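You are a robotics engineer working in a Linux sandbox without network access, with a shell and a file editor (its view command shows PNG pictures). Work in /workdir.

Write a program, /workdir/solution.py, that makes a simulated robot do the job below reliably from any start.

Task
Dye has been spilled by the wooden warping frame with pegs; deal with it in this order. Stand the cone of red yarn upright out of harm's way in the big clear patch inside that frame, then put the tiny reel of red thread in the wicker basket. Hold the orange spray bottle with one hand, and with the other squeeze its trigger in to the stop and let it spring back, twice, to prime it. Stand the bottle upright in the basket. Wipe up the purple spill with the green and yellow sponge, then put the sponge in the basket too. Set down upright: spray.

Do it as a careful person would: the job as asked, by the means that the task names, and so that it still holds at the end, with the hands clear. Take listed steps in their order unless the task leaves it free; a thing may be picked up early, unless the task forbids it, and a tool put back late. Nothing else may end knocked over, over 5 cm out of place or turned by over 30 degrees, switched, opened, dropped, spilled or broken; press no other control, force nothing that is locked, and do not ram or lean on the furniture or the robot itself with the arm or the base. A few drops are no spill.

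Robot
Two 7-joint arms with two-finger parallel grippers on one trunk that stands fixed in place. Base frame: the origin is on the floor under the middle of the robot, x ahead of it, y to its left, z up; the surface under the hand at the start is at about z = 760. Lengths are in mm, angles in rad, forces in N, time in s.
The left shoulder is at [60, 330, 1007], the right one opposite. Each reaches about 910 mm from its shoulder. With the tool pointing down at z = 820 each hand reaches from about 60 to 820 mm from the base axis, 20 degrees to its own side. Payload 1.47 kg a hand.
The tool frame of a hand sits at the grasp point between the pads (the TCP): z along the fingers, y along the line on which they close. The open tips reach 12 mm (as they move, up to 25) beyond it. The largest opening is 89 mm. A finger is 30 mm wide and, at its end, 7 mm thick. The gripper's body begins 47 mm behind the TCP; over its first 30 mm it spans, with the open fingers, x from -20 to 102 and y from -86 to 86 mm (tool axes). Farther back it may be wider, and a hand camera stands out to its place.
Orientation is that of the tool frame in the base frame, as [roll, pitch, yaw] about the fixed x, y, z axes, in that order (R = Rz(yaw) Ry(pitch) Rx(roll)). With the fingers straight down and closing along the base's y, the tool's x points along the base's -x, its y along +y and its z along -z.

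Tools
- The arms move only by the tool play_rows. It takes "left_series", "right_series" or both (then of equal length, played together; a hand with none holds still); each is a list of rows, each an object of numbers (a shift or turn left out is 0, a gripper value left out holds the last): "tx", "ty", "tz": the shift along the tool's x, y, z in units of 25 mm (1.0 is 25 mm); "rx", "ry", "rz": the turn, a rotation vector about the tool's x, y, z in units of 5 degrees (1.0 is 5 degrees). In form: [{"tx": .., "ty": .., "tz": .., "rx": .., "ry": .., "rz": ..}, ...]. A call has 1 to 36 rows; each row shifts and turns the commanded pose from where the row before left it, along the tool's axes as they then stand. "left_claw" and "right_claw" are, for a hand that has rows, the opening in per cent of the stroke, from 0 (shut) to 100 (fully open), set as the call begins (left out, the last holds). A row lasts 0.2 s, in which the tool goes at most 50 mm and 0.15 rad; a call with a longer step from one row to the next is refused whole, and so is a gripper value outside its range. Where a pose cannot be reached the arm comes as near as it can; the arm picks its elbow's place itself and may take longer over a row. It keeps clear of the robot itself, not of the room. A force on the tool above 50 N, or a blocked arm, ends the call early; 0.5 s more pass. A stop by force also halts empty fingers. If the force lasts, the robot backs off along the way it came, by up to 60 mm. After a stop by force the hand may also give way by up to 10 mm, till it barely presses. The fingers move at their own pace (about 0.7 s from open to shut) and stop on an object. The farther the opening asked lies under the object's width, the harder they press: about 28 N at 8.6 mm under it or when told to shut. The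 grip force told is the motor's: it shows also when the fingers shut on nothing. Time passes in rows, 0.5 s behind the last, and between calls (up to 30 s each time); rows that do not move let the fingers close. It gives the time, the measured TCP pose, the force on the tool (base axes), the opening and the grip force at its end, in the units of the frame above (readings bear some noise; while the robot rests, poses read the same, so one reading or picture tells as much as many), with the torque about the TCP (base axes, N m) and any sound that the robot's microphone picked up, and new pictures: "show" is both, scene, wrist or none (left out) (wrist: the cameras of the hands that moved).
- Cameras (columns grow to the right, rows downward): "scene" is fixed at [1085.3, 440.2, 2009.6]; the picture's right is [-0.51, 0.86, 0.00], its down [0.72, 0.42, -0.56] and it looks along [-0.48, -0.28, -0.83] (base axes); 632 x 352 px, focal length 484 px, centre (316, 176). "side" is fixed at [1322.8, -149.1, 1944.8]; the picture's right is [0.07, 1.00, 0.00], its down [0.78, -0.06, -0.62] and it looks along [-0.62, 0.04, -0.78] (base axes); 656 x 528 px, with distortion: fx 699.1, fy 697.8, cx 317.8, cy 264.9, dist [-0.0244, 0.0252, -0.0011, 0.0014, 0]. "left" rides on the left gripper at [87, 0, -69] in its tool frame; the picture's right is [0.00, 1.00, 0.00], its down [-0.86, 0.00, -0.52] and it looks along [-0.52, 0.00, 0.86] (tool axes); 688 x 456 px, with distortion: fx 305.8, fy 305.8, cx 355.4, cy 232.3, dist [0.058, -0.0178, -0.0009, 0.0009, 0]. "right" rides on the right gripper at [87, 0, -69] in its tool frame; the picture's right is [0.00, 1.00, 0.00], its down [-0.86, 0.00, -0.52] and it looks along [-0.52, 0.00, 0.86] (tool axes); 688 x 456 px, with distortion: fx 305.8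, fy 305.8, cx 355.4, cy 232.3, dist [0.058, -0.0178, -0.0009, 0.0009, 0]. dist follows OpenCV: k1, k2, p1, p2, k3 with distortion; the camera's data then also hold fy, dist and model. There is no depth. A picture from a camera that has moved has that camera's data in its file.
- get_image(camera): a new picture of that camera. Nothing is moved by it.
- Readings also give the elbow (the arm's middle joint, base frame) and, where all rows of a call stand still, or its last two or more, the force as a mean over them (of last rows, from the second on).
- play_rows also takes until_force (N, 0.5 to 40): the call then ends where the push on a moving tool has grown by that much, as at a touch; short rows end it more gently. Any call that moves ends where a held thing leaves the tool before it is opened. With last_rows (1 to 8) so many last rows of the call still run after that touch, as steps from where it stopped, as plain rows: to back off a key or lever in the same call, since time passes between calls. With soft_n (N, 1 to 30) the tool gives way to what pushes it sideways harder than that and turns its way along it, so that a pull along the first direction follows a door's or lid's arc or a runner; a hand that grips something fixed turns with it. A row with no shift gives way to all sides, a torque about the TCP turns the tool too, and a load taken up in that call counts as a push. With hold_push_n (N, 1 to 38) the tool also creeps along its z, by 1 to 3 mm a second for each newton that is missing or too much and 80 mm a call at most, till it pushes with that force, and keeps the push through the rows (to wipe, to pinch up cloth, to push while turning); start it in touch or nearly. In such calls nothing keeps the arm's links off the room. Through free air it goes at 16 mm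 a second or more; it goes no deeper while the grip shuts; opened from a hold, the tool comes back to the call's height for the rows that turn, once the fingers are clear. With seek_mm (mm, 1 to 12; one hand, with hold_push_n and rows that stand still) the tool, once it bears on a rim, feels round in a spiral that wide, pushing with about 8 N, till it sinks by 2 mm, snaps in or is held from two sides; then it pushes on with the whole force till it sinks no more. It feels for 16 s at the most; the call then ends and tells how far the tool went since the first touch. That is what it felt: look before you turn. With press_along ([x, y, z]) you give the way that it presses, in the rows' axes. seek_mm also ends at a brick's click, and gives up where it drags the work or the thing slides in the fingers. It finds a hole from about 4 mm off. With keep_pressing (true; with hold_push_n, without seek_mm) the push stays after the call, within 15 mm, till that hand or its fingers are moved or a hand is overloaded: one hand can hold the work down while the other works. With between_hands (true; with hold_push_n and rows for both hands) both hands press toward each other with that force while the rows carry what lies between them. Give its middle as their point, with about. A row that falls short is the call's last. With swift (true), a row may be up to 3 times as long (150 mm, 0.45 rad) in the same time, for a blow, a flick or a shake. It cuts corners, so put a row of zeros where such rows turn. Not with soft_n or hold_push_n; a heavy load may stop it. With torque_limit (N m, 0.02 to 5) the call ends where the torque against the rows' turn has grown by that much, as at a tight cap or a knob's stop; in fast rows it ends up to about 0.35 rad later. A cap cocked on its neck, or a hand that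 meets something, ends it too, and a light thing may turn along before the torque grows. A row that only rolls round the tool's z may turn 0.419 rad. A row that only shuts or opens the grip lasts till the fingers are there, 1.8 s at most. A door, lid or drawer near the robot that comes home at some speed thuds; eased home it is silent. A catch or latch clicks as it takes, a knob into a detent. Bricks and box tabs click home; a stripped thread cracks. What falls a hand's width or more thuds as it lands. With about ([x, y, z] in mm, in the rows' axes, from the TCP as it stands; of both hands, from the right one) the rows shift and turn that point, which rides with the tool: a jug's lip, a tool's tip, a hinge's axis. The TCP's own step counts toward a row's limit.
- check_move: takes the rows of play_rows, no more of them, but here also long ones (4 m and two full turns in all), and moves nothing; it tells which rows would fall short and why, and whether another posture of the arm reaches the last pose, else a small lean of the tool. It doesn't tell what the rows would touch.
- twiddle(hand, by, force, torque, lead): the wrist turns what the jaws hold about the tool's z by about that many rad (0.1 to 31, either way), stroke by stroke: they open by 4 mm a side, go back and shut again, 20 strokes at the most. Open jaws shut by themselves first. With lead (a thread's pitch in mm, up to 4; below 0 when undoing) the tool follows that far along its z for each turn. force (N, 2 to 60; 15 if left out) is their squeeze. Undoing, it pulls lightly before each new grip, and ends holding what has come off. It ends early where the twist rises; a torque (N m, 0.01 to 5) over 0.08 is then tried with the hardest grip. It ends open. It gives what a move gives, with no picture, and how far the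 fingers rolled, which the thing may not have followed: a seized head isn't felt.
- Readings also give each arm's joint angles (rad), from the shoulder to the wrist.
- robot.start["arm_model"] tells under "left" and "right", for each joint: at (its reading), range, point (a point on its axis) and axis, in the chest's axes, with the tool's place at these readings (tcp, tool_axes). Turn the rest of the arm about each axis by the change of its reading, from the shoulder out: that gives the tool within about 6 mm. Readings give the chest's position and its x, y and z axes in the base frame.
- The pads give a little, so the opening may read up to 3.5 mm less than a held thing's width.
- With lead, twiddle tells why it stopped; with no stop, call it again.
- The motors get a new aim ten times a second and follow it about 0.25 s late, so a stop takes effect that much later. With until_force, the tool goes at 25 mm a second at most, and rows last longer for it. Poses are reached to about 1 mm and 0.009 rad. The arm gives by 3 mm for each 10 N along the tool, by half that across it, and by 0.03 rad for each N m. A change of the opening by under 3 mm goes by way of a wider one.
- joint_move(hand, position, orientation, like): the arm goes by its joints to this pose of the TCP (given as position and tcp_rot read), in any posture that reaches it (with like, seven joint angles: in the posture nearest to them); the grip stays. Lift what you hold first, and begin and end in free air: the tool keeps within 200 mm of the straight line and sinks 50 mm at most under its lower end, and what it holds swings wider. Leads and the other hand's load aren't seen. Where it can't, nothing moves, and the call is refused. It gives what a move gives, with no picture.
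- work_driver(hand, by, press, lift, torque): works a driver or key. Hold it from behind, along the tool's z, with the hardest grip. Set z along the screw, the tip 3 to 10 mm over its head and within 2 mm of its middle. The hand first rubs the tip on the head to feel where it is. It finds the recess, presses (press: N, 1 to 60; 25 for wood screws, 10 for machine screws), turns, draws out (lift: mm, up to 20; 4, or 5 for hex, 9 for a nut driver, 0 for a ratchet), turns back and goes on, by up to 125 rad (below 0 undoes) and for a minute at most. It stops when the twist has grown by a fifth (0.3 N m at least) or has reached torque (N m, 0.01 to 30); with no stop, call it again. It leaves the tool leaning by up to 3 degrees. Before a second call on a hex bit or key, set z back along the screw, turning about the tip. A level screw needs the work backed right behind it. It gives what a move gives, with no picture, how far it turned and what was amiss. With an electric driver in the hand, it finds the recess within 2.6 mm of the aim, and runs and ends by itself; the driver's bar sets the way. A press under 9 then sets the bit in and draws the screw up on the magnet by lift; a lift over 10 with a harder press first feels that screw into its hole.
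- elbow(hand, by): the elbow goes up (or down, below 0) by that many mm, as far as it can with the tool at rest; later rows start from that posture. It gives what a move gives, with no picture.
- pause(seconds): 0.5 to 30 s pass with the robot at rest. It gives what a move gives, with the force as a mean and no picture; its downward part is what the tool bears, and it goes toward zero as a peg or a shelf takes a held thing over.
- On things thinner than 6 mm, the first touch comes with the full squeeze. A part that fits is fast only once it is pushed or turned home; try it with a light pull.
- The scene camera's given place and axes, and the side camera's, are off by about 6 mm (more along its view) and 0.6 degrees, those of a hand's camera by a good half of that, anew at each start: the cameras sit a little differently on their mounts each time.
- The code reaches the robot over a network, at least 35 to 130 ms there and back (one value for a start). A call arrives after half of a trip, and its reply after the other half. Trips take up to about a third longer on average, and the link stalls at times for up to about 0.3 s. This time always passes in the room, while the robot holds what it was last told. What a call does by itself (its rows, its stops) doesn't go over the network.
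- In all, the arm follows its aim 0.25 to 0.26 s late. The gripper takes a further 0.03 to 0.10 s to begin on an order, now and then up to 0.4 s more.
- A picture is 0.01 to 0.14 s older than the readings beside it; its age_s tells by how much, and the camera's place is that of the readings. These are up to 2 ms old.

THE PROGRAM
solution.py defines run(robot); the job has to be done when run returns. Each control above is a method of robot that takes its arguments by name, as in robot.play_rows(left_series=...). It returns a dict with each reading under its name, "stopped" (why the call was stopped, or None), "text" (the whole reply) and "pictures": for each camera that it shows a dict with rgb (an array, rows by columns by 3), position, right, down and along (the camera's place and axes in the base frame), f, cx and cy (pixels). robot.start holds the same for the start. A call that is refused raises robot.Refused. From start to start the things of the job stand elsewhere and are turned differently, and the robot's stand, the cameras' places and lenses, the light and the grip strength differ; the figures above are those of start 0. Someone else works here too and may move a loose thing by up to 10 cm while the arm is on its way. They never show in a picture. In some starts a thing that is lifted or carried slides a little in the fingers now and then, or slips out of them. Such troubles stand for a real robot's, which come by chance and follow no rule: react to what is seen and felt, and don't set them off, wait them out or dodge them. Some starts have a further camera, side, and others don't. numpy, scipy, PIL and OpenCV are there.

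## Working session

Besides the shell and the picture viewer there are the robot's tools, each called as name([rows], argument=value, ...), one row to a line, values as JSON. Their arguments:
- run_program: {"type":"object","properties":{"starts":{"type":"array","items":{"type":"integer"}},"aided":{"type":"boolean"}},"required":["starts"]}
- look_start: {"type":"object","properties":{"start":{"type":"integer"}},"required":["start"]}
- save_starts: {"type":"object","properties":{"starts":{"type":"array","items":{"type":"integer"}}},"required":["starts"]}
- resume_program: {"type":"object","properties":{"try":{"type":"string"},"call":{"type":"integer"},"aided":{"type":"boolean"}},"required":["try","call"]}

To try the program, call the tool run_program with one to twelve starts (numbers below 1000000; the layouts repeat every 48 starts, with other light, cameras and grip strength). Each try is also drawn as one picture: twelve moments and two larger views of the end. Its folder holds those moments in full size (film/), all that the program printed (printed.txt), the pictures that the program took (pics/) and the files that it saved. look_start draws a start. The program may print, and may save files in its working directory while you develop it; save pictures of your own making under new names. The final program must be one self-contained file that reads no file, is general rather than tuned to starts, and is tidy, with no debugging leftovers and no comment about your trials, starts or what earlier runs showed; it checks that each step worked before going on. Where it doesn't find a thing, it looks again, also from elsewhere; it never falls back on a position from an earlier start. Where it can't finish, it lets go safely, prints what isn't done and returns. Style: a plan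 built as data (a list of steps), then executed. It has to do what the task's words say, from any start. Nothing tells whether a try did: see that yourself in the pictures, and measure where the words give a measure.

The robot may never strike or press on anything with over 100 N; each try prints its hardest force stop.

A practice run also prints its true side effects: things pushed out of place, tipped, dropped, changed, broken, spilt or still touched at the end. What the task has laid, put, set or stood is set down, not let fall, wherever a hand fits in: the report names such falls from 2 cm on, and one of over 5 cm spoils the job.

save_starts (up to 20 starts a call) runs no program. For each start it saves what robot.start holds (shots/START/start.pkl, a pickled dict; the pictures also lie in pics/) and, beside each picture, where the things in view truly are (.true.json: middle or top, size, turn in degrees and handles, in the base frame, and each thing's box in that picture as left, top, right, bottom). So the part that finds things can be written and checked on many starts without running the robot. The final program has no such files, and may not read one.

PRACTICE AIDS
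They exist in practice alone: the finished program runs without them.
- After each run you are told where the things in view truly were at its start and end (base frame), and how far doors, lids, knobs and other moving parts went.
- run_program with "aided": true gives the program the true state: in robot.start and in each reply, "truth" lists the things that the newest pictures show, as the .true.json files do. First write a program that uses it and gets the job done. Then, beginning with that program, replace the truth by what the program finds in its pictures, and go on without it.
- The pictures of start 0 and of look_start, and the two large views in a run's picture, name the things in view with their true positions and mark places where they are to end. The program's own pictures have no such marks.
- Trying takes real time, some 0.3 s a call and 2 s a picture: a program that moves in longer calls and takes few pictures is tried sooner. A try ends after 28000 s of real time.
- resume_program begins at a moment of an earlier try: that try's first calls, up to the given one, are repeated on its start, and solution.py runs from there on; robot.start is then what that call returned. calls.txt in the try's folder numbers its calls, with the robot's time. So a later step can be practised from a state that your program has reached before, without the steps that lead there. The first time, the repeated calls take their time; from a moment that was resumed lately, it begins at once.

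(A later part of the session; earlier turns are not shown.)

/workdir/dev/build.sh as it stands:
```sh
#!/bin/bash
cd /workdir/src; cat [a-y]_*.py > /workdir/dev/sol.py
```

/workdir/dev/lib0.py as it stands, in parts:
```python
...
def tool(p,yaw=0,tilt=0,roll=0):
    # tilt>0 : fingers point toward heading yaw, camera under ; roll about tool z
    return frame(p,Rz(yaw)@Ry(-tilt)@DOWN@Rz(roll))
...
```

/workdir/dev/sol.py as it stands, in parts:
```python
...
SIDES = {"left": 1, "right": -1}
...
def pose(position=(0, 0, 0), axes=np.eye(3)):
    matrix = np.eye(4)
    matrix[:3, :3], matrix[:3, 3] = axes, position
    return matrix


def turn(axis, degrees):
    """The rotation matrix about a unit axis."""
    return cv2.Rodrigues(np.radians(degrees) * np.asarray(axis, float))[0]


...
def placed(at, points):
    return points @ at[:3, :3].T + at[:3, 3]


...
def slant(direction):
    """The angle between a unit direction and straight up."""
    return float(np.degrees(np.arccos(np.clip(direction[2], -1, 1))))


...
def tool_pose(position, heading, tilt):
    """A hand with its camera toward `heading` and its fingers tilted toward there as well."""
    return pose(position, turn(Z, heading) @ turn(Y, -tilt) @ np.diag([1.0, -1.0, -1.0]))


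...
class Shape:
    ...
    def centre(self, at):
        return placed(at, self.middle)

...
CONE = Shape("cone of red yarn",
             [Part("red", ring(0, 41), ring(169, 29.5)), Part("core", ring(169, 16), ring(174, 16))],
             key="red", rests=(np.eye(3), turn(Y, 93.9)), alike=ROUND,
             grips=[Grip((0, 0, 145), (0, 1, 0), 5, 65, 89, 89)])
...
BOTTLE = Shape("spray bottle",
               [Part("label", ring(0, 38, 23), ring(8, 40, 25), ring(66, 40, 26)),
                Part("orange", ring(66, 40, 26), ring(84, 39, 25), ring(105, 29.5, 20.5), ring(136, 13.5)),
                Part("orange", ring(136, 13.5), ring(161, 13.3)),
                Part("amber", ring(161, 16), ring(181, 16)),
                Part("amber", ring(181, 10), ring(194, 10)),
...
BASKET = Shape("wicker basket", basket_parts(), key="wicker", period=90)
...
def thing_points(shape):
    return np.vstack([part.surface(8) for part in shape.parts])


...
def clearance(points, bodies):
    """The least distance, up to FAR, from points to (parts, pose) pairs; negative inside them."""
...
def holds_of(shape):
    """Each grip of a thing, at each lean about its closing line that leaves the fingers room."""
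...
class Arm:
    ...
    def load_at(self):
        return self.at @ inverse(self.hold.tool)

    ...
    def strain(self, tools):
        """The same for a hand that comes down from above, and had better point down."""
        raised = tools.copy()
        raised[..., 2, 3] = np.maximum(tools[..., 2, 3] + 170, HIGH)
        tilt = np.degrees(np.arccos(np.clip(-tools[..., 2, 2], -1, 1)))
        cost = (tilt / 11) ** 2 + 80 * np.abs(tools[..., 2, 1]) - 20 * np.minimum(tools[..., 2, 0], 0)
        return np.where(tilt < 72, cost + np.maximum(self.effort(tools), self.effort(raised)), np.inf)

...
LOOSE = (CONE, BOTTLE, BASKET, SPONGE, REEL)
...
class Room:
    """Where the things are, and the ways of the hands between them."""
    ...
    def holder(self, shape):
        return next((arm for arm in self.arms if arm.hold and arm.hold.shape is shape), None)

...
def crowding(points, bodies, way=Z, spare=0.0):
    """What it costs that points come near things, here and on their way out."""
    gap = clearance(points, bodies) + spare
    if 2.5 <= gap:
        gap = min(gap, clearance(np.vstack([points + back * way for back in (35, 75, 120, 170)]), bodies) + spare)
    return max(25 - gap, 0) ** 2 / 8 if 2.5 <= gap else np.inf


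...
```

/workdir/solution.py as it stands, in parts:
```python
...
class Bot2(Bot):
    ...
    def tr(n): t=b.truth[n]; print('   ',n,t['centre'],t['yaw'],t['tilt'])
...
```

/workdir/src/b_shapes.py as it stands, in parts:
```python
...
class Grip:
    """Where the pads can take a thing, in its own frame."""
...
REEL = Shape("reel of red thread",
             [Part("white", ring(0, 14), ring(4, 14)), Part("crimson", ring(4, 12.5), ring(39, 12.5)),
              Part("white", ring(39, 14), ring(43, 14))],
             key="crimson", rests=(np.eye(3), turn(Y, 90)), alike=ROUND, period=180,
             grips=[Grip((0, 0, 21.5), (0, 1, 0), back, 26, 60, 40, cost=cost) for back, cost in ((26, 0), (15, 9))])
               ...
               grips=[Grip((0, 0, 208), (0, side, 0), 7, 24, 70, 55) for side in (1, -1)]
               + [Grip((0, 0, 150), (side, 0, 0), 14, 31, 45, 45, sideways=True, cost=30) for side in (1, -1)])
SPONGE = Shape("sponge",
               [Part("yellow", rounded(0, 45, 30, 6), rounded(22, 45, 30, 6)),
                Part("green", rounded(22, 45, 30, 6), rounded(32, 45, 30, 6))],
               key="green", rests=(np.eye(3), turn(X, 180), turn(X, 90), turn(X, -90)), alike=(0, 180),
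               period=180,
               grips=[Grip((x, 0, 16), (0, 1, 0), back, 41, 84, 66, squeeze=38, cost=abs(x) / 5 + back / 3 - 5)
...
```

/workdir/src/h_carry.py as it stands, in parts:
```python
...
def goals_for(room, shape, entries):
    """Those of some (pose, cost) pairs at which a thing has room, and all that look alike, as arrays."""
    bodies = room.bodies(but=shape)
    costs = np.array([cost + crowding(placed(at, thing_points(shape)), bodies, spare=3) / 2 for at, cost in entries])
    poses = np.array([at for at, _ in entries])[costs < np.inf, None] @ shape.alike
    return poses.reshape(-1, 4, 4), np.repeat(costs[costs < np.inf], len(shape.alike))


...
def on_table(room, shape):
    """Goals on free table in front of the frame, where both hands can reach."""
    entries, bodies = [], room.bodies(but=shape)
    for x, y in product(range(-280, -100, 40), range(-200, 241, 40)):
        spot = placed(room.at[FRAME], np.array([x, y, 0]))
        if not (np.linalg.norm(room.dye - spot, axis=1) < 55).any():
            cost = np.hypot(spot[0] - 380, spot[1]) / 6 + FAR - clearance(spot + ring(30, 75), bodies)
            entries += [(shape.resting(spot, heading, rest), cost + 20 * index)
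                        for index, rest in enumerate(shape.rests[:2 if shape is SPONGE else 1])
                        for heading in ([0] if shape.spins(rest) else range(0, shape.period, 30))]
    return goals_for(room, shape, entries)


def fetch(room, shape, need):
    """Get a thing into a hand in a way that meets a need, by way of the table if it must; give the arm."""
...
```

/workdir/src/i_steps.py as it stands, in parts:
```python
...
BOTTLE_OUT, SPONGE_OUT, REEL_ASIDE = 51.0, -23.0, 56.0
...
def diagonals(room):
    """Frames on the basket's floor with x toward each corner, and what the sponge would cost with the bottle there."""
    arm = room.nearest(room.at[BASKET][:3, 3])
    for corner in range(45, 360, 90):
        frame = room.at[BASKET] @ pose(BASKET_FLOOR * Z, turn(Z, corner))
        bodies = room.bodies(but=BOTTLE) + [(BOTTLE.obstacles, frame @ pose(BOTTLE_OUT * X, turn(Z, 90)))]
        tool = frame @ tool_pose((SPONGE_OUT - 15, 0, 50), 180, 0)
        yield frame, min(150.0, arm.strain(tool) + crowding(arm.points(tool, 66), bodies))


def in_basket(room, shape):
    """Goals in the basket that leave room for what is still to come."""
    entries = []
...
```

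```bash
cd /workdir; cat dev/mock.py dev/ov.py dev/common.py dev/d2.py
```

```text
import sol, sys, time, warnings; warnings.simplefilter("ignore")
from sol import *
from ov import true_poses
from common import load
class Mock:
    class Refused(Exception): pass
    def __init__(s,n):
        st,tr=load(n); s.start=st; s.T=true_poses(tr); s.log=[]
        if BOTTLE not in s.T: s.T[BOTTLE]=BOTTLE.resting(np.array([259.,-203]),float(sys.argv[3]) if len(sys.argv)>3 else -50,BOTTLE.rests[1])
        s.at={h:pose(st[h+'_position'],Rotation.from_euler('xyz',st[h+'_tcp_rot']).as_matrix()) for h in SIDES}
        s.w={h:89. for h in SIDES}; s.held={h:None for h in SIDES}; s.calls=0; s.rowsn=0; s.pics=0; s.mingap=99
        F=s.T[FRAME]; g=level_grid((-185,-115),(-110,-10),0).reshape(-1,3); s.dye=placed(F,g)
    def reply(s,stopped=None):
        r={'stopped':stopped}
        for h in SIDES:
            r[h+'_position']=s.at[h][:3,3]; r[h+'_tcp_rot']=Rotation.from_matrix(s.at[h][:3,:3]).as_euler('xyz'); r[h+'_gripper_width']=s.w[h]
            r[h+'_grasp_force']=20 if s.held[h] else 0; r[h+'_elbow']=[100,SIDES[h]*330,1300]; r[h+'_contact_force']=[0,0,0]; r[h+'_mean force']=[0,0,0]
        return r
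    def check_move(s,**k): s.calls+=1; return {'text':'every row is in reach'}
    def pause(s,**k): return s.reply()
    def play_rows(s,until_force=None,hold_push_n=None,**k):
        s.calls+=1
        h='left' if 'left_series' in k else 'right'
        assert len(k[h+'_series'])<=36
        if h+'_claw' in k:
            w=k[h+'_claw']*.89
            if s.held[h] and w>s.w[h]+3: s.log.append(f'{h[0]} puts {s.held[h][0].name[:4]}'); s.held[h]=None
            if not s.held[h]:
                s.w[h]=w
                o='left' if h=='right' else 'right'
                if w<39:
                    if s.held[o]: s.w[h]=52
                    else:
                        for shape in (CONE,REEL,BOTTLE,SPONGE):
                            for hold in holds_of(shape):
                                for a in s.T[shape]@shape.alike@hold.tool:
                                    if distance(a,s.at[h])<2 and angle(a,s.at[h])<2 and not s.held[h]:
                                        s.held[h]=(shape,inverse(s.at[h])@s.T[shape]); s.w[h]=hold.grip.width
                                        s.log.append(f'{h[0]} takes {shape.name[:4]}({slant(-s.at[h][:3,2]):.0f},{hold.grip.point[0]},{hold.grip.back})')
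        for r in k[h+'_series']:
            s.rowsn+=1
            t=np.array([r.get(a,0) for a in('tx','ty','tz')])*25; rv=np.radians([r.get(a,0)*5 for a in('rx','ry','rz')])
            assert np.linalg.norm(t)<=50 and np.linalg.norm(rv)<=.15,(t,rv)
            s.at[h]=s.at[h]@pose(t,Rotation.from_rotvec(rv).as_matrix())
            arm=s.room.arms[h=='right']; tw=arm.twist(s.at[h]); 
            if not -12<tw<315 or arm.stretch(s.at[h])>645: s.log.append(f'!!{h} twist {tw:.0f} stretch {arm.stretch(s.at[h]):.0f} at {s.at[h][:3,3].round()}')
            if s.held[h]:
                shape,rel=s.held[h]; s.T[shape]=s.at[h]@rel
                under=s.room.floor_at(shape.centre(s.T[shape]))-shape.heights(s.T[shape]).min()
                if until_force and under>0:
                    s.at[h]=shifted(s.at[h],under*Z); s.T[shape]=s.at[h]@rel
                    return s.reply('stopped: as was asked')
                if hold_push_n: s.dye=s.dye[:0]
        return s.reply()
def look(room,*cams,pictures=None):
    m=room.robot; m.room=room; m.pics+=len(cams); room.seen=set()
    for shape in LOOSE:
        if not room.holder(shape): room.at[shape]=m.T[shape]; room.seen.add(shape)
    return []
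Room.look=look; Room.view=lambda *a:None
def go(n):
    m=Mock(n)
    sol.search_frame=lambda v:m.T[FRAME]; sol.settle=lambda sh,at,*a,**k:(at,1); sol.fit=sol.settle; sol.quality=lambda *a:1
    sol.clear_patch=lambda f,v:(placed(f,np.array([124,92,0.])),100); sol.spill_in=lambda r,v:m.dye
    t=time.time(); run(m)
    B=inverse(m.T[BASKET])
    print(n,f'{time.time()-t:.0f}s calls',m.calls,'rows',m.rowsn,'pics',m.pics,', '.join(x for x in m.log[:40] if 'puts' not in x),[(B@m.T[x])[:3,3].round().tolist() for x in (REEL,BOTTLE,SPONGE)],flush=True)
if __name__=='__main__':
    for n in range(int(sys.argv[1]),int(sys.argv[2])): go(n)
from common import *
from sol import *
def overlay(view,rgb,items,scale=1):
    im=rgb[:,:,::-1].copy()
    im=cv2.resize(im,None,fx=scale,fy=scale,interpolation=cv2.INTER_CUBIC)
    for shape,at in items:
        for part,o in view.outlines(shape.parts if hasattr(shape,'parts') else shape,at):
            cv2.polylines(im,[(((o+.5)*scale-.5)*16).astype(np.int32)],True,(255,255,0),1,cv2.LINE_AA,4)
    return im
def straight(p):
    if p.get('dist') is None: return p['rgb']
    K=np.array([[p['f'],0,p['cx']],[0,p.get('fy',p['f']),p['cy']],[0,0,1]])
    return cv2.undistort(np.ascontiguousarray(p['rgb']),K,np.array(p['dist'],float))
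def true_poses(tr):
    out={}
    def c(n): return np.array(tr[n]['centre'],float)
    def up(shape,n,add=0):
        if n in tr and tr[n]['tilt']<3:
            ax=turn(Z,tr[n]['yaw']+add); out[shape]=pose(c(n)-ax@shape.middle,ax)
    up(CONE,'small yarn cone'); up(REEL,'thread spool'); up(BASKET,'wicker basket'); up(BOTTLE,'stain remover spray',180)
    if 'stain remover spray' in tr and 'stain remover spray trigger' in tr and tr['stain remover spray']['tilt']>=3:
        t=tr['stain remover spray']; g=tr['stain remover spray trigger']
        ya=unit(-np.array(g['axis'])); cc=np.array(t['centre']); pv=np.array(g['pivot'])-cc
        pv-=ya*(pv@ya); e1=unit(pv); e2=np.cross(ya,e1); best=None
        for s in (1,-1):
            a=np.arctan2(27,90.5)*s; za=e1*np.cos(a)+e2*np.sin(a); xa=unit(pv-90.5*za)
            err=np.linalg.norm(np.array(g['handles'][0])-cc-38*xa-63*za)
            if best is None or err<best[0]: best=(err,xa,za)
        _,xa,za=best; xa=unit(xa-za*(xa@za)); out[BOTTLE]=pose(cc-9.5*xa-112.5*za,np.c_[xa,np.cross(za,xa),za])
    if 'sponge' in tr:
        k=np.array(tr['sponge']['corners'])[:,:2]; e=[k[1]-k[0],k[2]-k[1]]; e=max(e,key=np.linalg.norm)
        ax=turn(Z,np.degrees(np.arctan2(e[1],e[0]))); out[SPONGE]=pose(c('sponge')-ax@SPONGE.middle,ax)
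    if 'space inside the warping board' in tr: out[FRAME]=pose(np.array(tr['space inside the warping board']['top'])-[124,120,0])
    return out
import pickle, json, glob, numpy as np, os
def load(s):
    st=pickle.load(open(f'/workdir/shots/{s}/start.pkl','rb'))
    tr={}
    for f in glob.glob(f'/workdir/shots/{s}/pics/*.true.json'):
        for t in json.load(open(f))['things']:
            tr.setdefault(t['name'],t)
    return st,tr
from mock import *
import mock
ot=sol.take_for
cnt=[0]
def tf(room,shape,need):
    r=ot(room,shape,need)
    if not r:
        cnt[0]+=1
        if cnt[0]>int(sys.argv[2]):
            B=inverse(room.at[BASKET]); print(shape.name,room.at[shape][:3,3],[(x.name[:4],(B@room.at[x])[:3,3].round()) for x in (REEL,BOTTLE)])
            g=in_basket(room,shape); print(len(g[1]),np.sort(g[1])[:5])
            arm=room.arms[0]
            for h in holds_of(shape):
                if slant(-h.tool[:3,2])<5:
                    print(h.grip.point,h.grip.back,h.grip.across,ranked(room,arm,h,g,h.grip.loose)[:1] and ranked(room,arm,h,g,h.grip.loose)[0][0],np.sort(arm.strain(g[0]@h.tool))[:3],arm.strain(room.at[shape]@shape.alike@h.tool), len(priming_places(room,arm,h)) if shape is BOTTLE else '')
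            sys.exit()
    return r
sol.take_for=tf
go(int(sys.argv[1]))
```

```bash
cd /workdir; python3 - <<'E'
import re
p='src/i_steps.py'; s=open(p).read()
s=s.replace("""        tool = frame @ tool_pose((SPONGE_OUT - 15, 0, 50), 180, 0)
        yield frame, min(150.0, arm.strain(tool) + crowding(arm.points(tool, 66), bodies))
""","""        tool = frame @ tool_pose((SPONGE_OUT - 15, 0, 50), 180, 0)
        points = np.vstack([arm.points(tool, 66), placed(frame @ pose((SPONGE_OUT, 0, 12)), thing_points(SPONGE))])
        cost = min(150.0, arm.strain(tool) + crowding(arm.points(tool, 66), bodies))
        reel = [(REEL.obstacles, room.at[REEL])] if REEL in room.at and not room.holder(REEL) else []
        yield frame, cost + 200 * (clearance(points, reel) < 2)
""")
open(p,'w').write(s)
p='src/b_shapes.py'; s=open(p).read()
s=s.replace("Grip((0, 0, 150), (side, 0, 0), 14, 31","Grip((0, 0, 150), (side, 0, 0), 17, 31")
open(p,'w').write(s)
E
dev/build.sh; cd dev; (python3 mock.py 0 24 > m0.txt 2>&1 &  python3 mock.py 24 48 > m1.txt 2>&1; wait); cat m0.txt m1.txt | grep -v "job is done" | cut -c1-330
```

```text
0 14s calls 136 rows 1120 pics 42 l takes cone(40,0,5), l takes reel(30,0,26), r takes spra(0,0,7), r takes spra(10,0,7), l takes spra(10,0,7), l takes spon(10,15,25) [[40.0, -40.0, 8.0], [-36.0, -36.0, 8.0], [13.0, 19.0, 8.0]]
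1 8s calls 137 rows 1210 pics 42 l takes cone(40,0,5), l takes reel(20,0,26), r takes spra(0,0,7), l takes spra(10,0,7), r takes spon(30,15,25), l takes spon(0,0,25) [[-40.0, -40.0, 8.0], [-36.0, 36.0, 8.0], [21.0, -21.0, 15.0]]
2 12s calls 136 rows 1103 pics 42 l takes cone(40,0,5), r takes reel(30,0,26), r takes spra(20,0,7), l takes spra(20,0,7), r takes spon(10,0,16), l takes spon(0,0,25) [[-40.0, 40.0, 8.0], [-36.0, -36.0, 8.0], [21.0, 21.0, 15.0]]
3 15s calls 135 rows 1094 pics 42 l takes cone(40,0,5), l takes reel(20,0,26), r takes spra(0,0,7), l takes spra(10,0,7), r takes spon(0,0,16), l takes spon(10,15,25) [[40.0, -40.0, 8.0], [36.0, 36.0, 8.0], [-19.0, -13.0, 8.0]]
4 11s calls 119 rows 1074 pics 37 l takes cone(30,0,5), l takes reel(20,0,26), r takes spra(20,0,7), l takes spra(10,0,7), l takes spon(0,0,25) [[40.0, 40.0, 8.0], [36.0, -36.0, 8.0], [-21.0, 21.0, 15.0]]
5 12s calls 120 rows 1089 pics 37 l takes cone(20,0,5), l takes reel(20,0,26), r takes spra(35,0,17), l takes spra(0,0,7), l takes spon(0,0,25) [[-40.0, 40.0, 8.0], [36.0, 36.0, 8.0], [-21.0, -21.0, 15.0]]
6 12s calls 119 rows 969 pics 37 r takes cone(30,0,5), l takes reel(30,0,26), r takes spra(10,0,7), l takes spra(20,0,7), r takes spon(0,0,25) [[-40.0, -40.0, 8.0], [36.0, -36.0, 8.0], [-21.0, 21.0, 15.0]]
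7 13s calls 136 rows 1064 pics 42 l takes cone(40,0,5), r takes reel(30,0,26), r takes spra(10,0,7), l takes spra(20,0,7), r takes spon(0,0,16), l takes spon(0,0,25) [[-40.0, 40.0, 8.0], [-36.0, -36.0, 8.0], [21.0, 21.0, 15.0]]
prime the spray bottle: the spray bottle could not be taken
prime the spray bottle: the spray bottle could not be taken
prime the spray bottle: the spray bottle could not be taken
prime the spray bottle: the spray bottle could not be taken
prime the spray bottle: the spray bottle could not be taken
Not done: prime the spray bottle; stand the spray bottle in the basket; wipe up the spill; put the sponge in the basket
8 35s calls 680 rows 2510 pics 228 l takes cone(40,0,5), r takes reel(30,0,26), r takes spra(0,0,7), r takes spra(0,0,7), r takes spra(0,0,7), r takes spra(0,0,7), r takes spra(0,0,7), r takes spra(0,0,7), r takes spra(0,0,7), r takes spra(0,0,7), r takes spra(0,0,7), r takes spra(0,0,7), r takes spra(0,0,7), r takes spra(0,0,7)
9 12s calls 136 rows 1117 pics 42 l takes cone(40,0,5), l takes reel(20,0,26), r takes spra(10,0,7), l takes spra(10,0,7), r takes spon(10,0,16), l takes spon(0,0,25) [[40.0, 40.0, 7.0], [36.0, -36.0, 7.0], [-21.0, 21.0, 15.0]]
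10 9s calls 118 rows 986 pics 37 l takes cone(30,0,5), r takes reel(30,0,26), r takes spra(0,0,7), l takes spra(10,0,7), r takes spon(0,0,25) [[35.0, -35.0, 8.0], [36.0, 36.0, 8.0], [-21.0, -21.0, 15.0]]
11 9s calls 119 rows 1081 pics 37 l takes cone(40,0,5), l takes reel(20,0,26), r takes spra(0,0,7), l takes spra(10,0,7), l takes spon(10,15,25) [[40.0, -40.0, 8.0], [-36.0, -36.0, 8.0], [13.0, 19.0, 8.0]]
12 8s calls 119 rows 1063 pics 37 l takes cone(30,0,5), l takes reel(20,0,26), r takes spra(0,0,7), l takes spra(10,0,7), l takes spon(10,15,25) [[-40.0, -40.0, 8.0], [36.0, -36.0, 8.0], [-13.0, 19.0, 8.0]]
13 9s calls 117 rows 1008 pics 37 l takes cone(40,0,5), r takes reel(20,0,26), r takes spra(10,0,7), l takes spra(10,0,7), r takes spon(0,0,25) [[-40.0, 40.0, 8.0], [-36.0, -36.0, 8.0], [21.0, 21.0, 15.0]]
14 8s calls 119 rows 1074 pics 37 l takes cone(30,0,5), l takes reel(20,0,26), r takes spra(0,0,7), l takes spra(10,0,7), l takes spon(10,0,25) [[-40.0, 40.0, 8.0], [36.0, 36.0, 8.0], [-18.0, -18.0, 22.0]]
15 8s calls 119 rows 1029 pics 37 l takes cone(40,0,5), l takes reel(20,0,26), r takes spra(0,0,7), l takes spra(10,0,7), l takes spon(10,15,25) [[40.0, 40.0, 8.0], [-36.0, 36.0, 8.0], [13.0, -19.0, 8.0]]
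16 7s calls 103 rows 938 pics 32 l takes cone(30,0,5), l takes reel(30,0,26), l takes spra(30,0,7), l takes spon(0,0,25) [[40.0, -40.0, 8.0], [-36.0, -36.0, 8.0], [21.0, 21.0, 15.0]]
prime the spray bottle: the spray bottle could not be taken
prime the spray bottle: the spray bottle could not be taken
prime the spray bottle: the spray bottle could not be taken
prime the spray bottle: the spray bottle could not be taken
prime the spray bottle: the spray bottle could not be taken
Not done: prime the spray bottle; stand the spray bottle in the basket; wipe up the spill; put the sponge in the basket
17 32s calls 679 rows 2515 pics 228 l takes cone(40,0,5), l takes reel(20,0,26), r takes spra(0,0,7), r takes spra(0,0,7), r takes spra(0,0,7), r takes spra(0,0,7), r takes spra(0,0,7), r takes spra(0,0,7), r takes spra(0,0,7), r takes spra(0,0,7), r takes spra(0,0,7), r takes spra(0,0,7), r takes spra(0,0,7), r takes spra(0,0,7
18 9s calls 118 rows 1009 pics 37 l takes cone(30,0,5), l takes reel(20,0,26), r takes spra(0,0,7), l takes spra(10,0,7), l takes spon(0,0,25) [[-40.0, -40.0, 8.0], [36.0, -36.0, 8.0], [-21.0, 21.0, 15.0]]
19 8s calls 120 rows 1065 pics 37 l takes cone(40,0,5), l takes reel(40,0,26), l takes spra(30,0,7), r takes spon(10,0,16), l takes spon(0,0,25) [[-40.0, -40.0, 8.0], [-36.0, 36.0, 8.0], [21.0, -21.0, 15.0]]
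20 9s calls 118 rows 974 pics 37 r takes cone(40,0,5), l takes reel(20,0,26), r takes spra(0,0,7), l takes spra(10,0,7), r takes spon(0,0,25) [[40.0, -40.0, 8.0], [36.0, 36.0, 8.0], [-21.0, -21.0, 15.0]]
21 8s calls 119 rows 1059 pics 37 l takes cone(20,0,5), l takes reel(20,0,26), r takes spra(0,0,7), l takes spra(0,0,7), l takes spon(10,15,25) [[-40.0, 40.0, 8.0], [36.0, 36.0, 8.0], [-13.0, -19.0, 8.0]]
22 8s calls 117 rows 1003 pics 37 r takes cone(30,0,5), r takes reel(30,0,26), r takes spra(10,0,7), l takes spra(10,0,7), r takes spon(0,0,25) [[40.0, 40.0, 8.0], [-36.0, 36.0, 8.0], [21.0, -21.0, 15.0]]
23 7s calls 119 rows 1059 pics 37 l takes cone(20,0,5), l takes reel(20,0,26), r takes spra(0,0,7), l takes spra(10,0,7), l takes spon(0,0,25) [[40.0, 40.0, 8.0], [36.0, -36.0, 8.0], [-21.0, 21.0, 15.0]]
24 12s calls 119 rows 1037 pics 37 l takes cone(40,0,5), l takes reel(20,0,26), r takes spra(0,0,7), l takes spra(10,0,7), l takes spon(10,15,25) [[40.0, 40.0, 8.0], [-36.0, 36.0, 8.0], [13.0, -19.0, 8.0]]
prime the spray bottle: the spray bottle could not be taken
prime the spray bottle: the spray bottle could not be taken
prime the spray bottle: the spray bottle could not be taken
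prime the spray bottle: the spray bottle could not be taken
prime the spray bottle: the spray bottle could not be taken
Not done: prime the spray bottle; stand the spray bottle in the basket; wipe up the spill; put the sponge in the basket
25 33s calls 677 rows 2487 pics 228 r takes cone(40,0,5), r takes reel(20,0,26), r takes spra(0,0,7), r takes spra(0,0,7), r takes spra(0,0,7), r takes spra(0,0,7), r takes spra(0,0,7), r takes spra(0,0,7), r takes spra(0,0,7), r takes spra(0,0,7), r takes spra(0,0,7), r takes spra(0,0,7), r takes spra(0,0,7), r takes spra(0,0,7
26 10s calls 119 rows 1041 pics 37 l takes cone(20,0,5), l takes reel(20,0,26), r takes spra(10,0,7), l takes spra(10,0,7), l takes spon(0,0,25) [[40.0, -40.0, 8.0], [36.0, 36.0, 8.0], [-21.0, -21.0, 15.0]]
27 12s calls 118 rows 1043 pics 37 l takes cone(40,0,5), r takes reel(20,0,26), r takes spra(0,0,7), l takes spra(10,0,7), r takes spon(0,0,25) [[-40.0, 40.0, 8.0], [-36.0, -36.0, 8.0], [21.0, 21.0, 15.0]]
28 11s calls 138 rows 1141 pics 42 l takes cone(40,0,5), r takes reel(40,0,26), r takes spra(0,0,7), l takes spra(10,0,7), r takes spon(10,0,16), l takes spon(0,0,25) [[-40.0, 40.0, 8.0], [-36.0, -36.0, 8.0], [21.0, 21.0, 15.0]]
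29 10s calls 136 rows 1093 pics 42 r takes cone(40,0,5), l takes reel(20,0,26), r takes spra(0,0,7), l takes spra(10,0,7), r takes spon(0,0,16), l takes spon(0,0,25) [[40.0, -40.0, 8.0], [-36.0, -36.0, 8.0], [21.0, 21.0, 15.0]]
30 8s calls 116 rows 955 pics 37 r takes cone(40,0,5), r takes reel(20,0,26), r takes spra(0,0,7), l takes spra(0,0,7), r takes spon(0,0,25) [[-40.0, -40.0, 8.0], [36.0, -36.0, 8.0], [-21.0, 21.0, 15.0]]
31 8s calls 102 rows 930 pics 32 l takes cone(30,0,5), r takes reel(20,0,26), l takes spra(30,0,7), l takes spon(0,0,25) [[40.0, -40.0, 8.0], [-36.0, -36.0, 8.0], [21.0, 21.0, 15.0]]
prime the spray bottle: the spray bottle could not be taken
prime the spray bottle: the spray bottle could not be taken
prime the spray bottle: the spray bottle could not be taken
prime the spray bottle: the spray bottle could not be taken
prime the spray bottle: the spray bottle could not be taken
Not done: prime the spray bottle; stand the spray bottle in the basket; wipe up the spill; put the sponge in the basket
32 32s calls 679 rows 2503 pics 228 l takes cone(40,0,5), l takes reel(20,0,26), r takes spra(0,0,7), r takes spra(0,0,7), r takes spra(0,0,7), r takes spra(0,0,7), r takes spra(0,0,7), r takes spra(0,0,7), r takes spra(0,0,7), r takes spra(0,0,7), r takes spra(0,0,7), r takes spra(0,0,7), r takes spra(0,0,7), r takes spra(0,0,7
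33 10s calls 118 rows 1077 pics 37 l takes cone(30,0,5), r takes reel(20,0,26), r takes spra(0,0,7), l takes spra(10,0,7), l takes spon(10,15,25) [[-40.0, 40.0, 8.0], [-36.0, -36.0, 8.0], [19.0, 13.0, 8.0]]
34 8s calls 118 rows 968 pics 37 l takes cone(40,0,5), r takes reel(40,0,26), r takes spra(20,0,7), l takes spra(20,0,7), r takes spon(0,0,25) [[40.0, -40.0, 8.0], [36.0, 36.0, 8.0], [-21.0, -21.0, 15.0]]
35 11s calls 118 rows 1037 pics 37 l takes cone(40,0,5), r takes reel(20,0,26), r takes spra(0,0,7), l takes spra(0,0,7), r takes spon(0,0,25) [[-40.0, -40.0, 8.0], [36.0, -36.0, 8.0], [-21.0, 21.0, 15.0]]
36 12s calls 120 rows 1079 pics 37 l takes cone(40,0,5), l takes reel(20,0,26), l takes spra(30,0,7), r takes spon(10,0,16), l takes spon(0,0,25) [[40.0, 40.0, 8.0], [36.0, -36.0, 8.0], [-21.0, 21.0, 15.0]]
37 9s calls 120 rows 1035 pics 37 l takes cone(30,0,5), l takes reel(20,0,26), r takes spra(0,0,7), l takes spra(10,0,7), l takes spon(10,15,25) [[40.0, -40.0, 8.0], [36.0, 36.0, 8.0], [-19.0, -13.0, 8.0]]
38 9s calls 120 rows 1116 pics 37 l takes cone(20,0,5), r takes reel(10,0,26), l takes reel(20,0,26), l takes spra(0,0,7), l takes spon(0,0,25) [[-40.0, -40.0, 8.0], [36.0, -36.0, 8.0], [-21.0, 21.0, 15.0]]
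39 10s calls 117 rows 943 pics 37 l takes cone(30,0,5), r takes reel(20,0,26), r takes spra(10,0,7), l takes spra(10,0,7), r takes spon(0,0,25) [[40.0, 40.0, 8.0], [-36.0, 36.0, 8.0], [21.0, -21.0, 15.0]]
40 10s calls 138 rows 1188 pics 42 l takes cone(40,0,5), r takes reel(30,0,26), r takes spra(0,0,7), l takes spra(0,0,7), r takes spon(10,0,16), l takes spon(0,0,25) [[-40.0, 40.0, 8.0], [36.0, 36.0, 8.0], [-21.0, -21.0, 15.0]]
41 8s calls 119 rows 1069 pics 37 l takes cone(40,0,5), l takes reel(20,0,26), r takes spra(10,0,7), l takes spra(10,0,7), l takes spon(10,15,25) [[-40.0, -40.0, 8.0], [36.0, -36.0, 8.0], [-13.0, 19.0, 8.0]]
42 8s calls 119 rows 1077 pics 37 l takes cone(40,0,5), l takes reel(20,0,26), r takes spra(0,0,7), l takes spra(10,0,7), r takes spon(0,0,25) [[40.0, 40.0, 8.0], [36.0, -36.0, 8.0], [-21.0, 21.0, 15.0]]
43 11s calls 118 rows 1036 pics 37 l takes cone(30,0,5), r takes reel(20,0,26), r takes spra(0,0,7), l takes spra(10,0,7), l takes spon(0,0,25) [[40.0, 40.0, 8.0], [-36.0, 36.0, 8.0], [21.0, -21.0, 15.0]]
44 10s calls 118 rows 991 pics 37 l takes cone(40,0,5), r takes reel(20,0,26), r takes spra(0,0,7), l takes spra(10,0,7), r takes spon(0,0,25) [[40.0, 40.0, 8.0], [-36.0, 36.0, 8.0], [21.0, -21.0, 15.0]]
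45 8s calls 119 rows 1044 pics 37 l takes cone(40,0,5), l takes reel(20,0,26), r takes spra(0,0,7), l takes spra(10,0,7), l takes spon(10,15,25) [[-40.0, 40.0, 8.0], [36.0, 36.0, 8.0], [-13.0, -19.0, 8.0]]
46 8s calls 104 rows 949 pics 32 l takes cone(20,0,5), l takes reel(30,0,26), l takes spra(10,0,7), l takes spon(0,-15,25) [[-40.0, 40.0, 8.0], [36.0, 36.0, 8.0], [-18.0, -18.0, 22.0]]
47 7s calls 118 rows 964 pics 37 l takes cone(40,0,5), l takes reel(20,0,26), r takes spra(0,0,7), l takes spra(30,0,7), r takes spon(0,0,25) [[40.0, -40.0, 8.0], [36.0, 36.0, 8.0], [-21.0, -21.0, 15.0]]
```

```bash
cd /workdir/dev; python3 d2.py 8 1;  python3 d2.py 17 1; python3 d2.py 25 1
```

```text
spray bottle [ 387.77275866 -214.75        760.        ] [('reel', array([-40.,  40.,   8.])), ('spra', array([ 376., -205.,   -0.]))]
72 [81.76132924 81.76132924 91.36796906 91.36796906 91.36796906]
(0, 0, 208) 7 (0, 1, 0) 84.6360584768878 [0.05686459 0.05761142 0.05837811] [inf] 14
(0, 0, 208) 7 (0, -1, 0) 84.6360584768878 [0.05686459 0.05761142 0.05837811] [inf] 14
spray bottle [ 387.77275866 -174.75        760.        ] [('reel', array([40., 40.,  8.])), ('spra', array([405., -72.,  -0.]))]
72 [83.06880408 83.06880408 90.40942112 90.40942112 92.67544389]
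(0, 0, 208) 7 (0, 1, 0) 83.61388779089151 [0.53835909 0.54508371 0.54719415] [inf] 19
(0, 0, 208) 7 (0, -1, 0) 83.61388779089151 [0.53835909 0.54508371 0.54719415] [inf] 19
spray bottle [ 386.5 -260.   760. ] [('reel', array([ 40., -40.,   8.])), ('spra', array([-372.,  162.,   -0.]))]
72 [81.86140663 81.86140663 91.46804644 91.46804644 91.46804644]
(0, 0, 208) 7 (0, 1, 0) 84.4773131146822 [0.02885772 0.02918053 0.02951063] [inf] 18
(0, 0, 208) 7 (0, -1, 0) 84.4773131146822 [0.02885772 0.02918053 0.02951063] [inf] 18
```

```bash
cd /workdir; python3 - <<'E'
p='src/h_carry.py'; s=open(p).read()
s=s.replace("""    return goals_for(room, shape, entries)


def fetch""","""    poses, costs = goals_for(room, shape, entries)
    plain = [hold for hold in holds_of(shape) if abs(hold.tool[2, 2]) > 0.9]
    return poses, costs + sum(np.min([arm.strain(poses @ hold.tool) for hold in plain], axis=0) for arm in room.arms)


def fetch""")
s=s.replace("for x, y in product(range(-280, -100, 40), range(-200, 241, 40)):","for x, y in product(range(-310, -100, 30), range(-210, 241, 30)):")
open(p,'w').write(s)
E
dev/build.sh; cd dev; for n in 8 17 25 32; do python3 mock.py $n $((n+1)); done | cut -c1-300
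```

```text
The job is done.
8 10s calls 137 rows 1132 pics 42 l takes cone(40,0,5), r takes reel(30,0,26), r takes spra(10,0,7), l takes spra(20,0,7), r takes spon(0,0,16), l takes spon(0,0,25) [[-40.0, 40.0, 8.0], [-36.0, -36.0, 8.0], [21.0, 21.0, 15.0]]
The job is done.
17 12s calls 136 rows 1101 pics 42 l takes cone(40,0,5), l takes reel(20,0,26), r takes spra(10,0,7), l takes spra(20,0,7), r takes spon(10,0,16), l takes spon(0,0,25) [[40.0, 40.0, 8.0], [36.0, -36.0, 8.0], [-21.0, 21.0, 15.0]]
The job is done.
25 8s calls 116 rows 948 pics 37 r takes cone(40,0,5), r takes reel(20,0,26), r takes spra(10,0,7), l takes spra(0,0,7), r takes spon(0,0,25) [[40.0, -40.0, 8.0], [36.0, 36.0, 8.0], [-21.0, -21.0, 15.0]]
The job is done.
32 8s calls 119 rows 984 pics 37 l takes cone(40,0,5), l takes reel(20,0,26), r takes spra(0,0,7), l takes spra(10,0,7), r takes spon(0,0,25) [[-40.0, -40.0, 8.0], [36.0, -36.0, 8.0], [-18.0, 18.0, 15.0]]
```

```bash
cd /workdir; cat > dev/debug.py <<'E'


# ======================================================================== DEV ONLY
import time as _time, traceback as _tb, sys as _sys
_plain_run = run
_S = {"truth": {}, "n": 0, "clock": 0}
def _true_poses(tr):
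    out={}
    def c(n): return np.array(tr[n]['centre'],float)
    def up(shape,n,add=0):
        if n in tr and tr[n].get('tilt',0)<3:
            ax=turn(Z,tr[n]['yaw']+add); out[shape]=pose(c(n)-ax@shape.middle,ax)
    up(CONE,'small yarn cone'); up(REEL,'thread spool'); up(BASKET,'wicker basket'); up(BOTTLE,'stain remover spray',180)
    if 'sponge' in tr and 'corners' in tr['sponge']:
        k=np.array(tr['sponge']['corners'])[:,:2]; e=[k[1]-k[0],k[2]-k[1]]; e=max(e,key=np.linalg.norm)
        ax=turn(Z,np.degrees(np.arctan2(e[1],e[0]))); out[SPONGE]=pose(c('sponge')-ax@SPONGE.middle,ax)
    return out
_NAMES={CONE:'small yarn cone',REEL:'thread spool',BASKET:'wicker basket',BOTTLE:'stain remover spray',SPONGE:'sponge'}
def _r(v,n=0): return np.round(np.asarray(v,float),n).tolist() if n else np.round(np.asarray(v,float)).astype(int).tolist()
class _Log:
    def __init__(s, robot):
        s._r=robot; s.start=robot.start; s.Refused=robot.Refused
        _S['truth']={t['name']:t for t in robot.start.get('truth') or []}
    def __getattr__(s, name):
        f=getattr(s._r,name)
        def call(**k):
            who=' <'.join(fr.name for fr in _tb.extract_stack()[-2:-7:-1] if fr.name not in ('play','<genexpr>','<listcomp>','w'))
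            try: r=f(**k)
            except s.Refused as e:
                print('   REFUSED',name,e); raise
            _S['n']+=1
            if r.get('truth'): _S['truth'].update({t['name']:t for t in r['truth']})
            if name=='play_rows':
                for h in SIDES:
                    if h+'_series' in k:
                        ax=Rotation.from_euler('xyz',r[h+'_tcp_rot']).as_matrix()
                        o={a:(b if not isinstance(b,float) else round(b,1)) for a,b in k.items() if 'series' not in a and a!='press_along'}
                        print(f"  #{_S['n']} t={r.get('clock',0):.0f} {h[0]} {len(k[h+'_series'])}r {o or ''} at {_r(r[h+'_position'])} tilt {slant(-ax[:,2]):.0f} w {r[h+'_gripper_width']:.1f} g {r[h+'_grasp_force']:.0f} F {_r(r[h+'_contact_force'],1)} [{who}]", ('STOP '+str(r['stopped'])) if r['stopped'] else '', ' '.join(l for l in r['text'].split('\n') if 'sound' in l or 'heard' in l or 'microph' in l))
            elif name=='check_move':
                if 'every row is in reach' not in r['text']: print(f"  #{_S['n']} check_move",r['text'][:400])
            elif name=='get_image': print(f"  #{_S['n']} image {k['camera']} [{who}]")
            return r
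        return call
_look=Room.look
def _dlook(room,*cams,**k):
    before={s:a for s,a in room.at.items()}; holds=[a.hold for a in room.arms]
    t=_time.process_time(); v=_look(room,*cams,**k)
    T=_true_poses(_S['truth']); out=[]
    for s in LOOSE:
        arm=room.holder(s)
        if arm or s in room.seen:
            at=arm.load_at() if arm else room.at[s]; c=s.centre(at)
            txt=f"{s.name.split()[0 if s is not BOTTLE and s is not BASKET else 1]}{'*' if arm else ''}{_r(c)}"
            if slant(at[:3,2])>3: txt+=f" sl{slant(at[:3,2]):.0f}"
            tt=_S['truth'].get(_NAMES[s])
            if tt and 'centre' in tt:
                txt+=f" e{_r(c-np.array(tt['centre']))}"
                if tt.get('tilt',0)>2: txt+=f" Tsl{tt['tilt']:.0f}"
            if s in T and len(s.alike)<5 and slant(at[:3,2])<3:
                d=np.degrees(np.arctan2(at[1,0],at[0,0])-np.arctan2(T[s][1,0],T[s][0,0])); txt+=f" a{(d+s.period/2)%s.period-s.period/2:.0f}"
            out.append(txt)
    print(f"     look {cams} {_time.process_time()-t:.1f}s:", '; '.join(out), 'HOLD CHANGED' if holds!=[a.hold for a in room.arms] else '')
    return v
Room.look=_dlook
_carry=carry_out
def carry_out(room,text,*a):
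    print('==',text); t=_time.process_time(); r=_carry(room,text,*a)
    print('   done' if r else '   FAILED', f'cpu {_time.process_time()-t:.0f}s', 'dye',len(room.dye)*4, 'patch',room.patch is not None and _r(room.patch))
    return r
def run(robot):
    try: _plain_run(_Log(robot))
    except Exception: _tb.print_exc(file=_sys.stdout)
E
cat > dev/build.sh <<'E'
#!/bin/bash
cd /workdir/src; cat [a-y]_*.py > /workdir/dev/sol.py
if [ "$1" = debug ]; then cat /workdir/dev/sol.py /workdir/dev/debug.py > /workdir/solution.py; fi
if [ "$1" = final ]; then cp /workdir/dev/sol.py /workdir/solution.py; fi
E
cp solution.py dev/e6.py; dev/build.sh debug; python3 -c "import solution"; rm -rf __pycache__
```

```text
(no output)
```

run_program(starts=[0], aided=true)

```text
start 0: the program ran to its end; ended at 75 s after 51 calls; force stops 5, the hardest at 56 N; side effects: feed cone is still touched; sponge was laid on the spill, not wiped over it; picture: runs/009_start0/film.png
truly, at the start (base frame, mm): small yarn cone middle [491.0, 50.0, 847.0], turned -134.0 degrees; space inside the warping board top [750.0, 70.0, 760.0], turned -90.0 degrees; thread spool middle [454.0, -265.0, 781.0], turned 68.0 degrees; wicker basket middle [361.0, 256.0, 805.0], turned -43.0 degrees; stain remover spray middle [323.0, -446.0, 872.0], turned 180.0 degrees; stain remover spray trigger middle [354.0, -446.0, 940.0], turned to -0.0 degrees (shut 0.0, open 20.0); basket top [361.0, 256.0, 768.0], turned -43.0 degrees; sponge middle [329.0, 7.0, 776.0]; taut yarn hank middle [626.0, -50.0, 813.0], turned -90.0 degrees; yarn snippet middle [738.0, 55.0, 761.0]; yarn end middle [762.0, 82.0, 769.0]; yarn end middle [756.0, 57.0, 770.0]
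truly, at the end (base frame, mm): small yarn cone middle [870.0, 47.0, 1019.0], turned -150.0 degrees; space inside the warping board top [750.0, 70.0, 760.0], turned -90.0 degrees; thread spool middle [454.0, -265.0, 781.0], turned 68.0 degrees; wicker basket middle [361.0, 256.0, 805.0], turned -43.0 degrees; stain remover spray middle [323.0, -446.0, 872.0], turned 180.0 degrees; stain remover spray trigger middle [354.0, -446.0, 940.0], turned to -0.0 degrees (shut 0.0, open 20.0); basket top [361.0, 256.0, 768.0], turned -43.0 degrees; sponge middle [329.0, 7.0, 776.0]; yarn strand middle [956.0, -75.0, 932.0]; yarn cone middle [918.0, 71.0, 847.0], turned -94.0 degrees; yarn cone middle [907.0, -57.0, 847.0], turned -90.0 degrees; warping board middle [850.0, -51.0, 833.0], turned -90.0 degrees; yarn end middle [824.0, 37.0, 769.0]; yarn end middle [762.0, 84.0, 769.0]; yarn end middle [756.0, 57.0, 770.0]; yarn cone middle [836.0, -171.0, 847.0], turned -90.0 degrees
truly, parts that move: stain remover spray trigger turns from 0 (shut) to 20 (open) degrees: -0 at the start, -0 to -0 on the way, -0 at the end
F [-0.7, 0.2, 0.2] [fingers <recover <carry_out <carry_out]  
  #39 t=68 r 1r  at [352, -509, 1100] tilt 0 w 89.2 g 0 F [0.0, -0.4, 0.1] [move <back_off <recover <carry_out]  
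  #40 image scene [view <look <_dlook <survey <recover]
  #41 image left [view <look <_dlook <survey <recover]
  #42 image right [view <look <_dlook <survey <recover]
     look ('scene', 'left', 'right') 0.5s: cone*[863, 56, 1035] e[-6, 3, 4] Tsl6; bottle[326, -446, 872] e[3, 0, 0] a1; basket[366, 254, 804] e[5, -2, 0] a1; sponge[333, 5, 776] e[4, -2, 0] a-0; reel[460, -265, 782] e[6, 0, 0] HOLD CHANGED
  #44 t=71 l 8r  at [875, 50, 1030] tilt 78 w 70.5 g 28 F [-0.3, -0.2, 1.9] [move <travel <set_down <put] STOP stopped in row 7 (left hand): the force on the tool passed its limit at 56 N (the readings are from after the stop); the commanded pose is now the measured one 
stand the cone of red yarn in the frame's clear patch: the left arm stopped in row 7 (left hand): the force on the tool passed its limit at 56 N (the readings are from after the stop); the commanded pose is now the measured one
  #45 t=72 r 2r {'right_claw': 100.0} at [352, -509, 1100] tilt 0 w 89.2 g 0 F [0.4, -0.5, 0.1] [fingers <recover <carry_out <carry_out]  
  #46 t=72 r 1r  at [352, -509, 1100] tilt 0 w 89.2 g 0 F [-0.3, -0.2, 0.4] [move <back_off <recover <carry_out]  
  #47 image scene [view <look <_dlook <survey <recover]
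  #48 image left [view <look <_dlook <survey <recover]
  #49 image right [view <look <_dlook <survey <recover]
     look ('scene', 'left', 'right') 0.5s: cone*[866, 52, 1020] sl6 e[-5, 2, 0] Tsl5; bottle[326, -446, 872] e[3, 0, 0] a1; basket[366, 254, 804] e[5, -2, 0] a1; sponge[333, 5, 776] e[4, -2, 0] a-0; reel[462, -263, 782] e[8, 2, 0] 
  #51 t=75 l 8r  at [875, 47, 1021] tilt 80 w 71.7 g 28 F [-0.3, -0.6, 5.6] [move <travel <set_down <put] STOP stopped in row 6 (left hand): the force on the tool passed its limit at 56 N (the readings are from after the stop); the commanded pose is now the measured one 
stand the cone of red yarn in the frame's clear patch: the left arm stopped in row 6 (left hand): the force on the tool passed its limit at 56 N (the readings are from after the stop); the commanded pose is now the measured one
   FAILED cpu 3s dye 5192 patch [869, 57, 760]
Not done: stand the cone of red yarn in the frame's clear patch; put the reel of red thread in the basket; prime the spray bottle; stand the spray bottle in the basket; wipe up the spill; put the sponge in the basket
```

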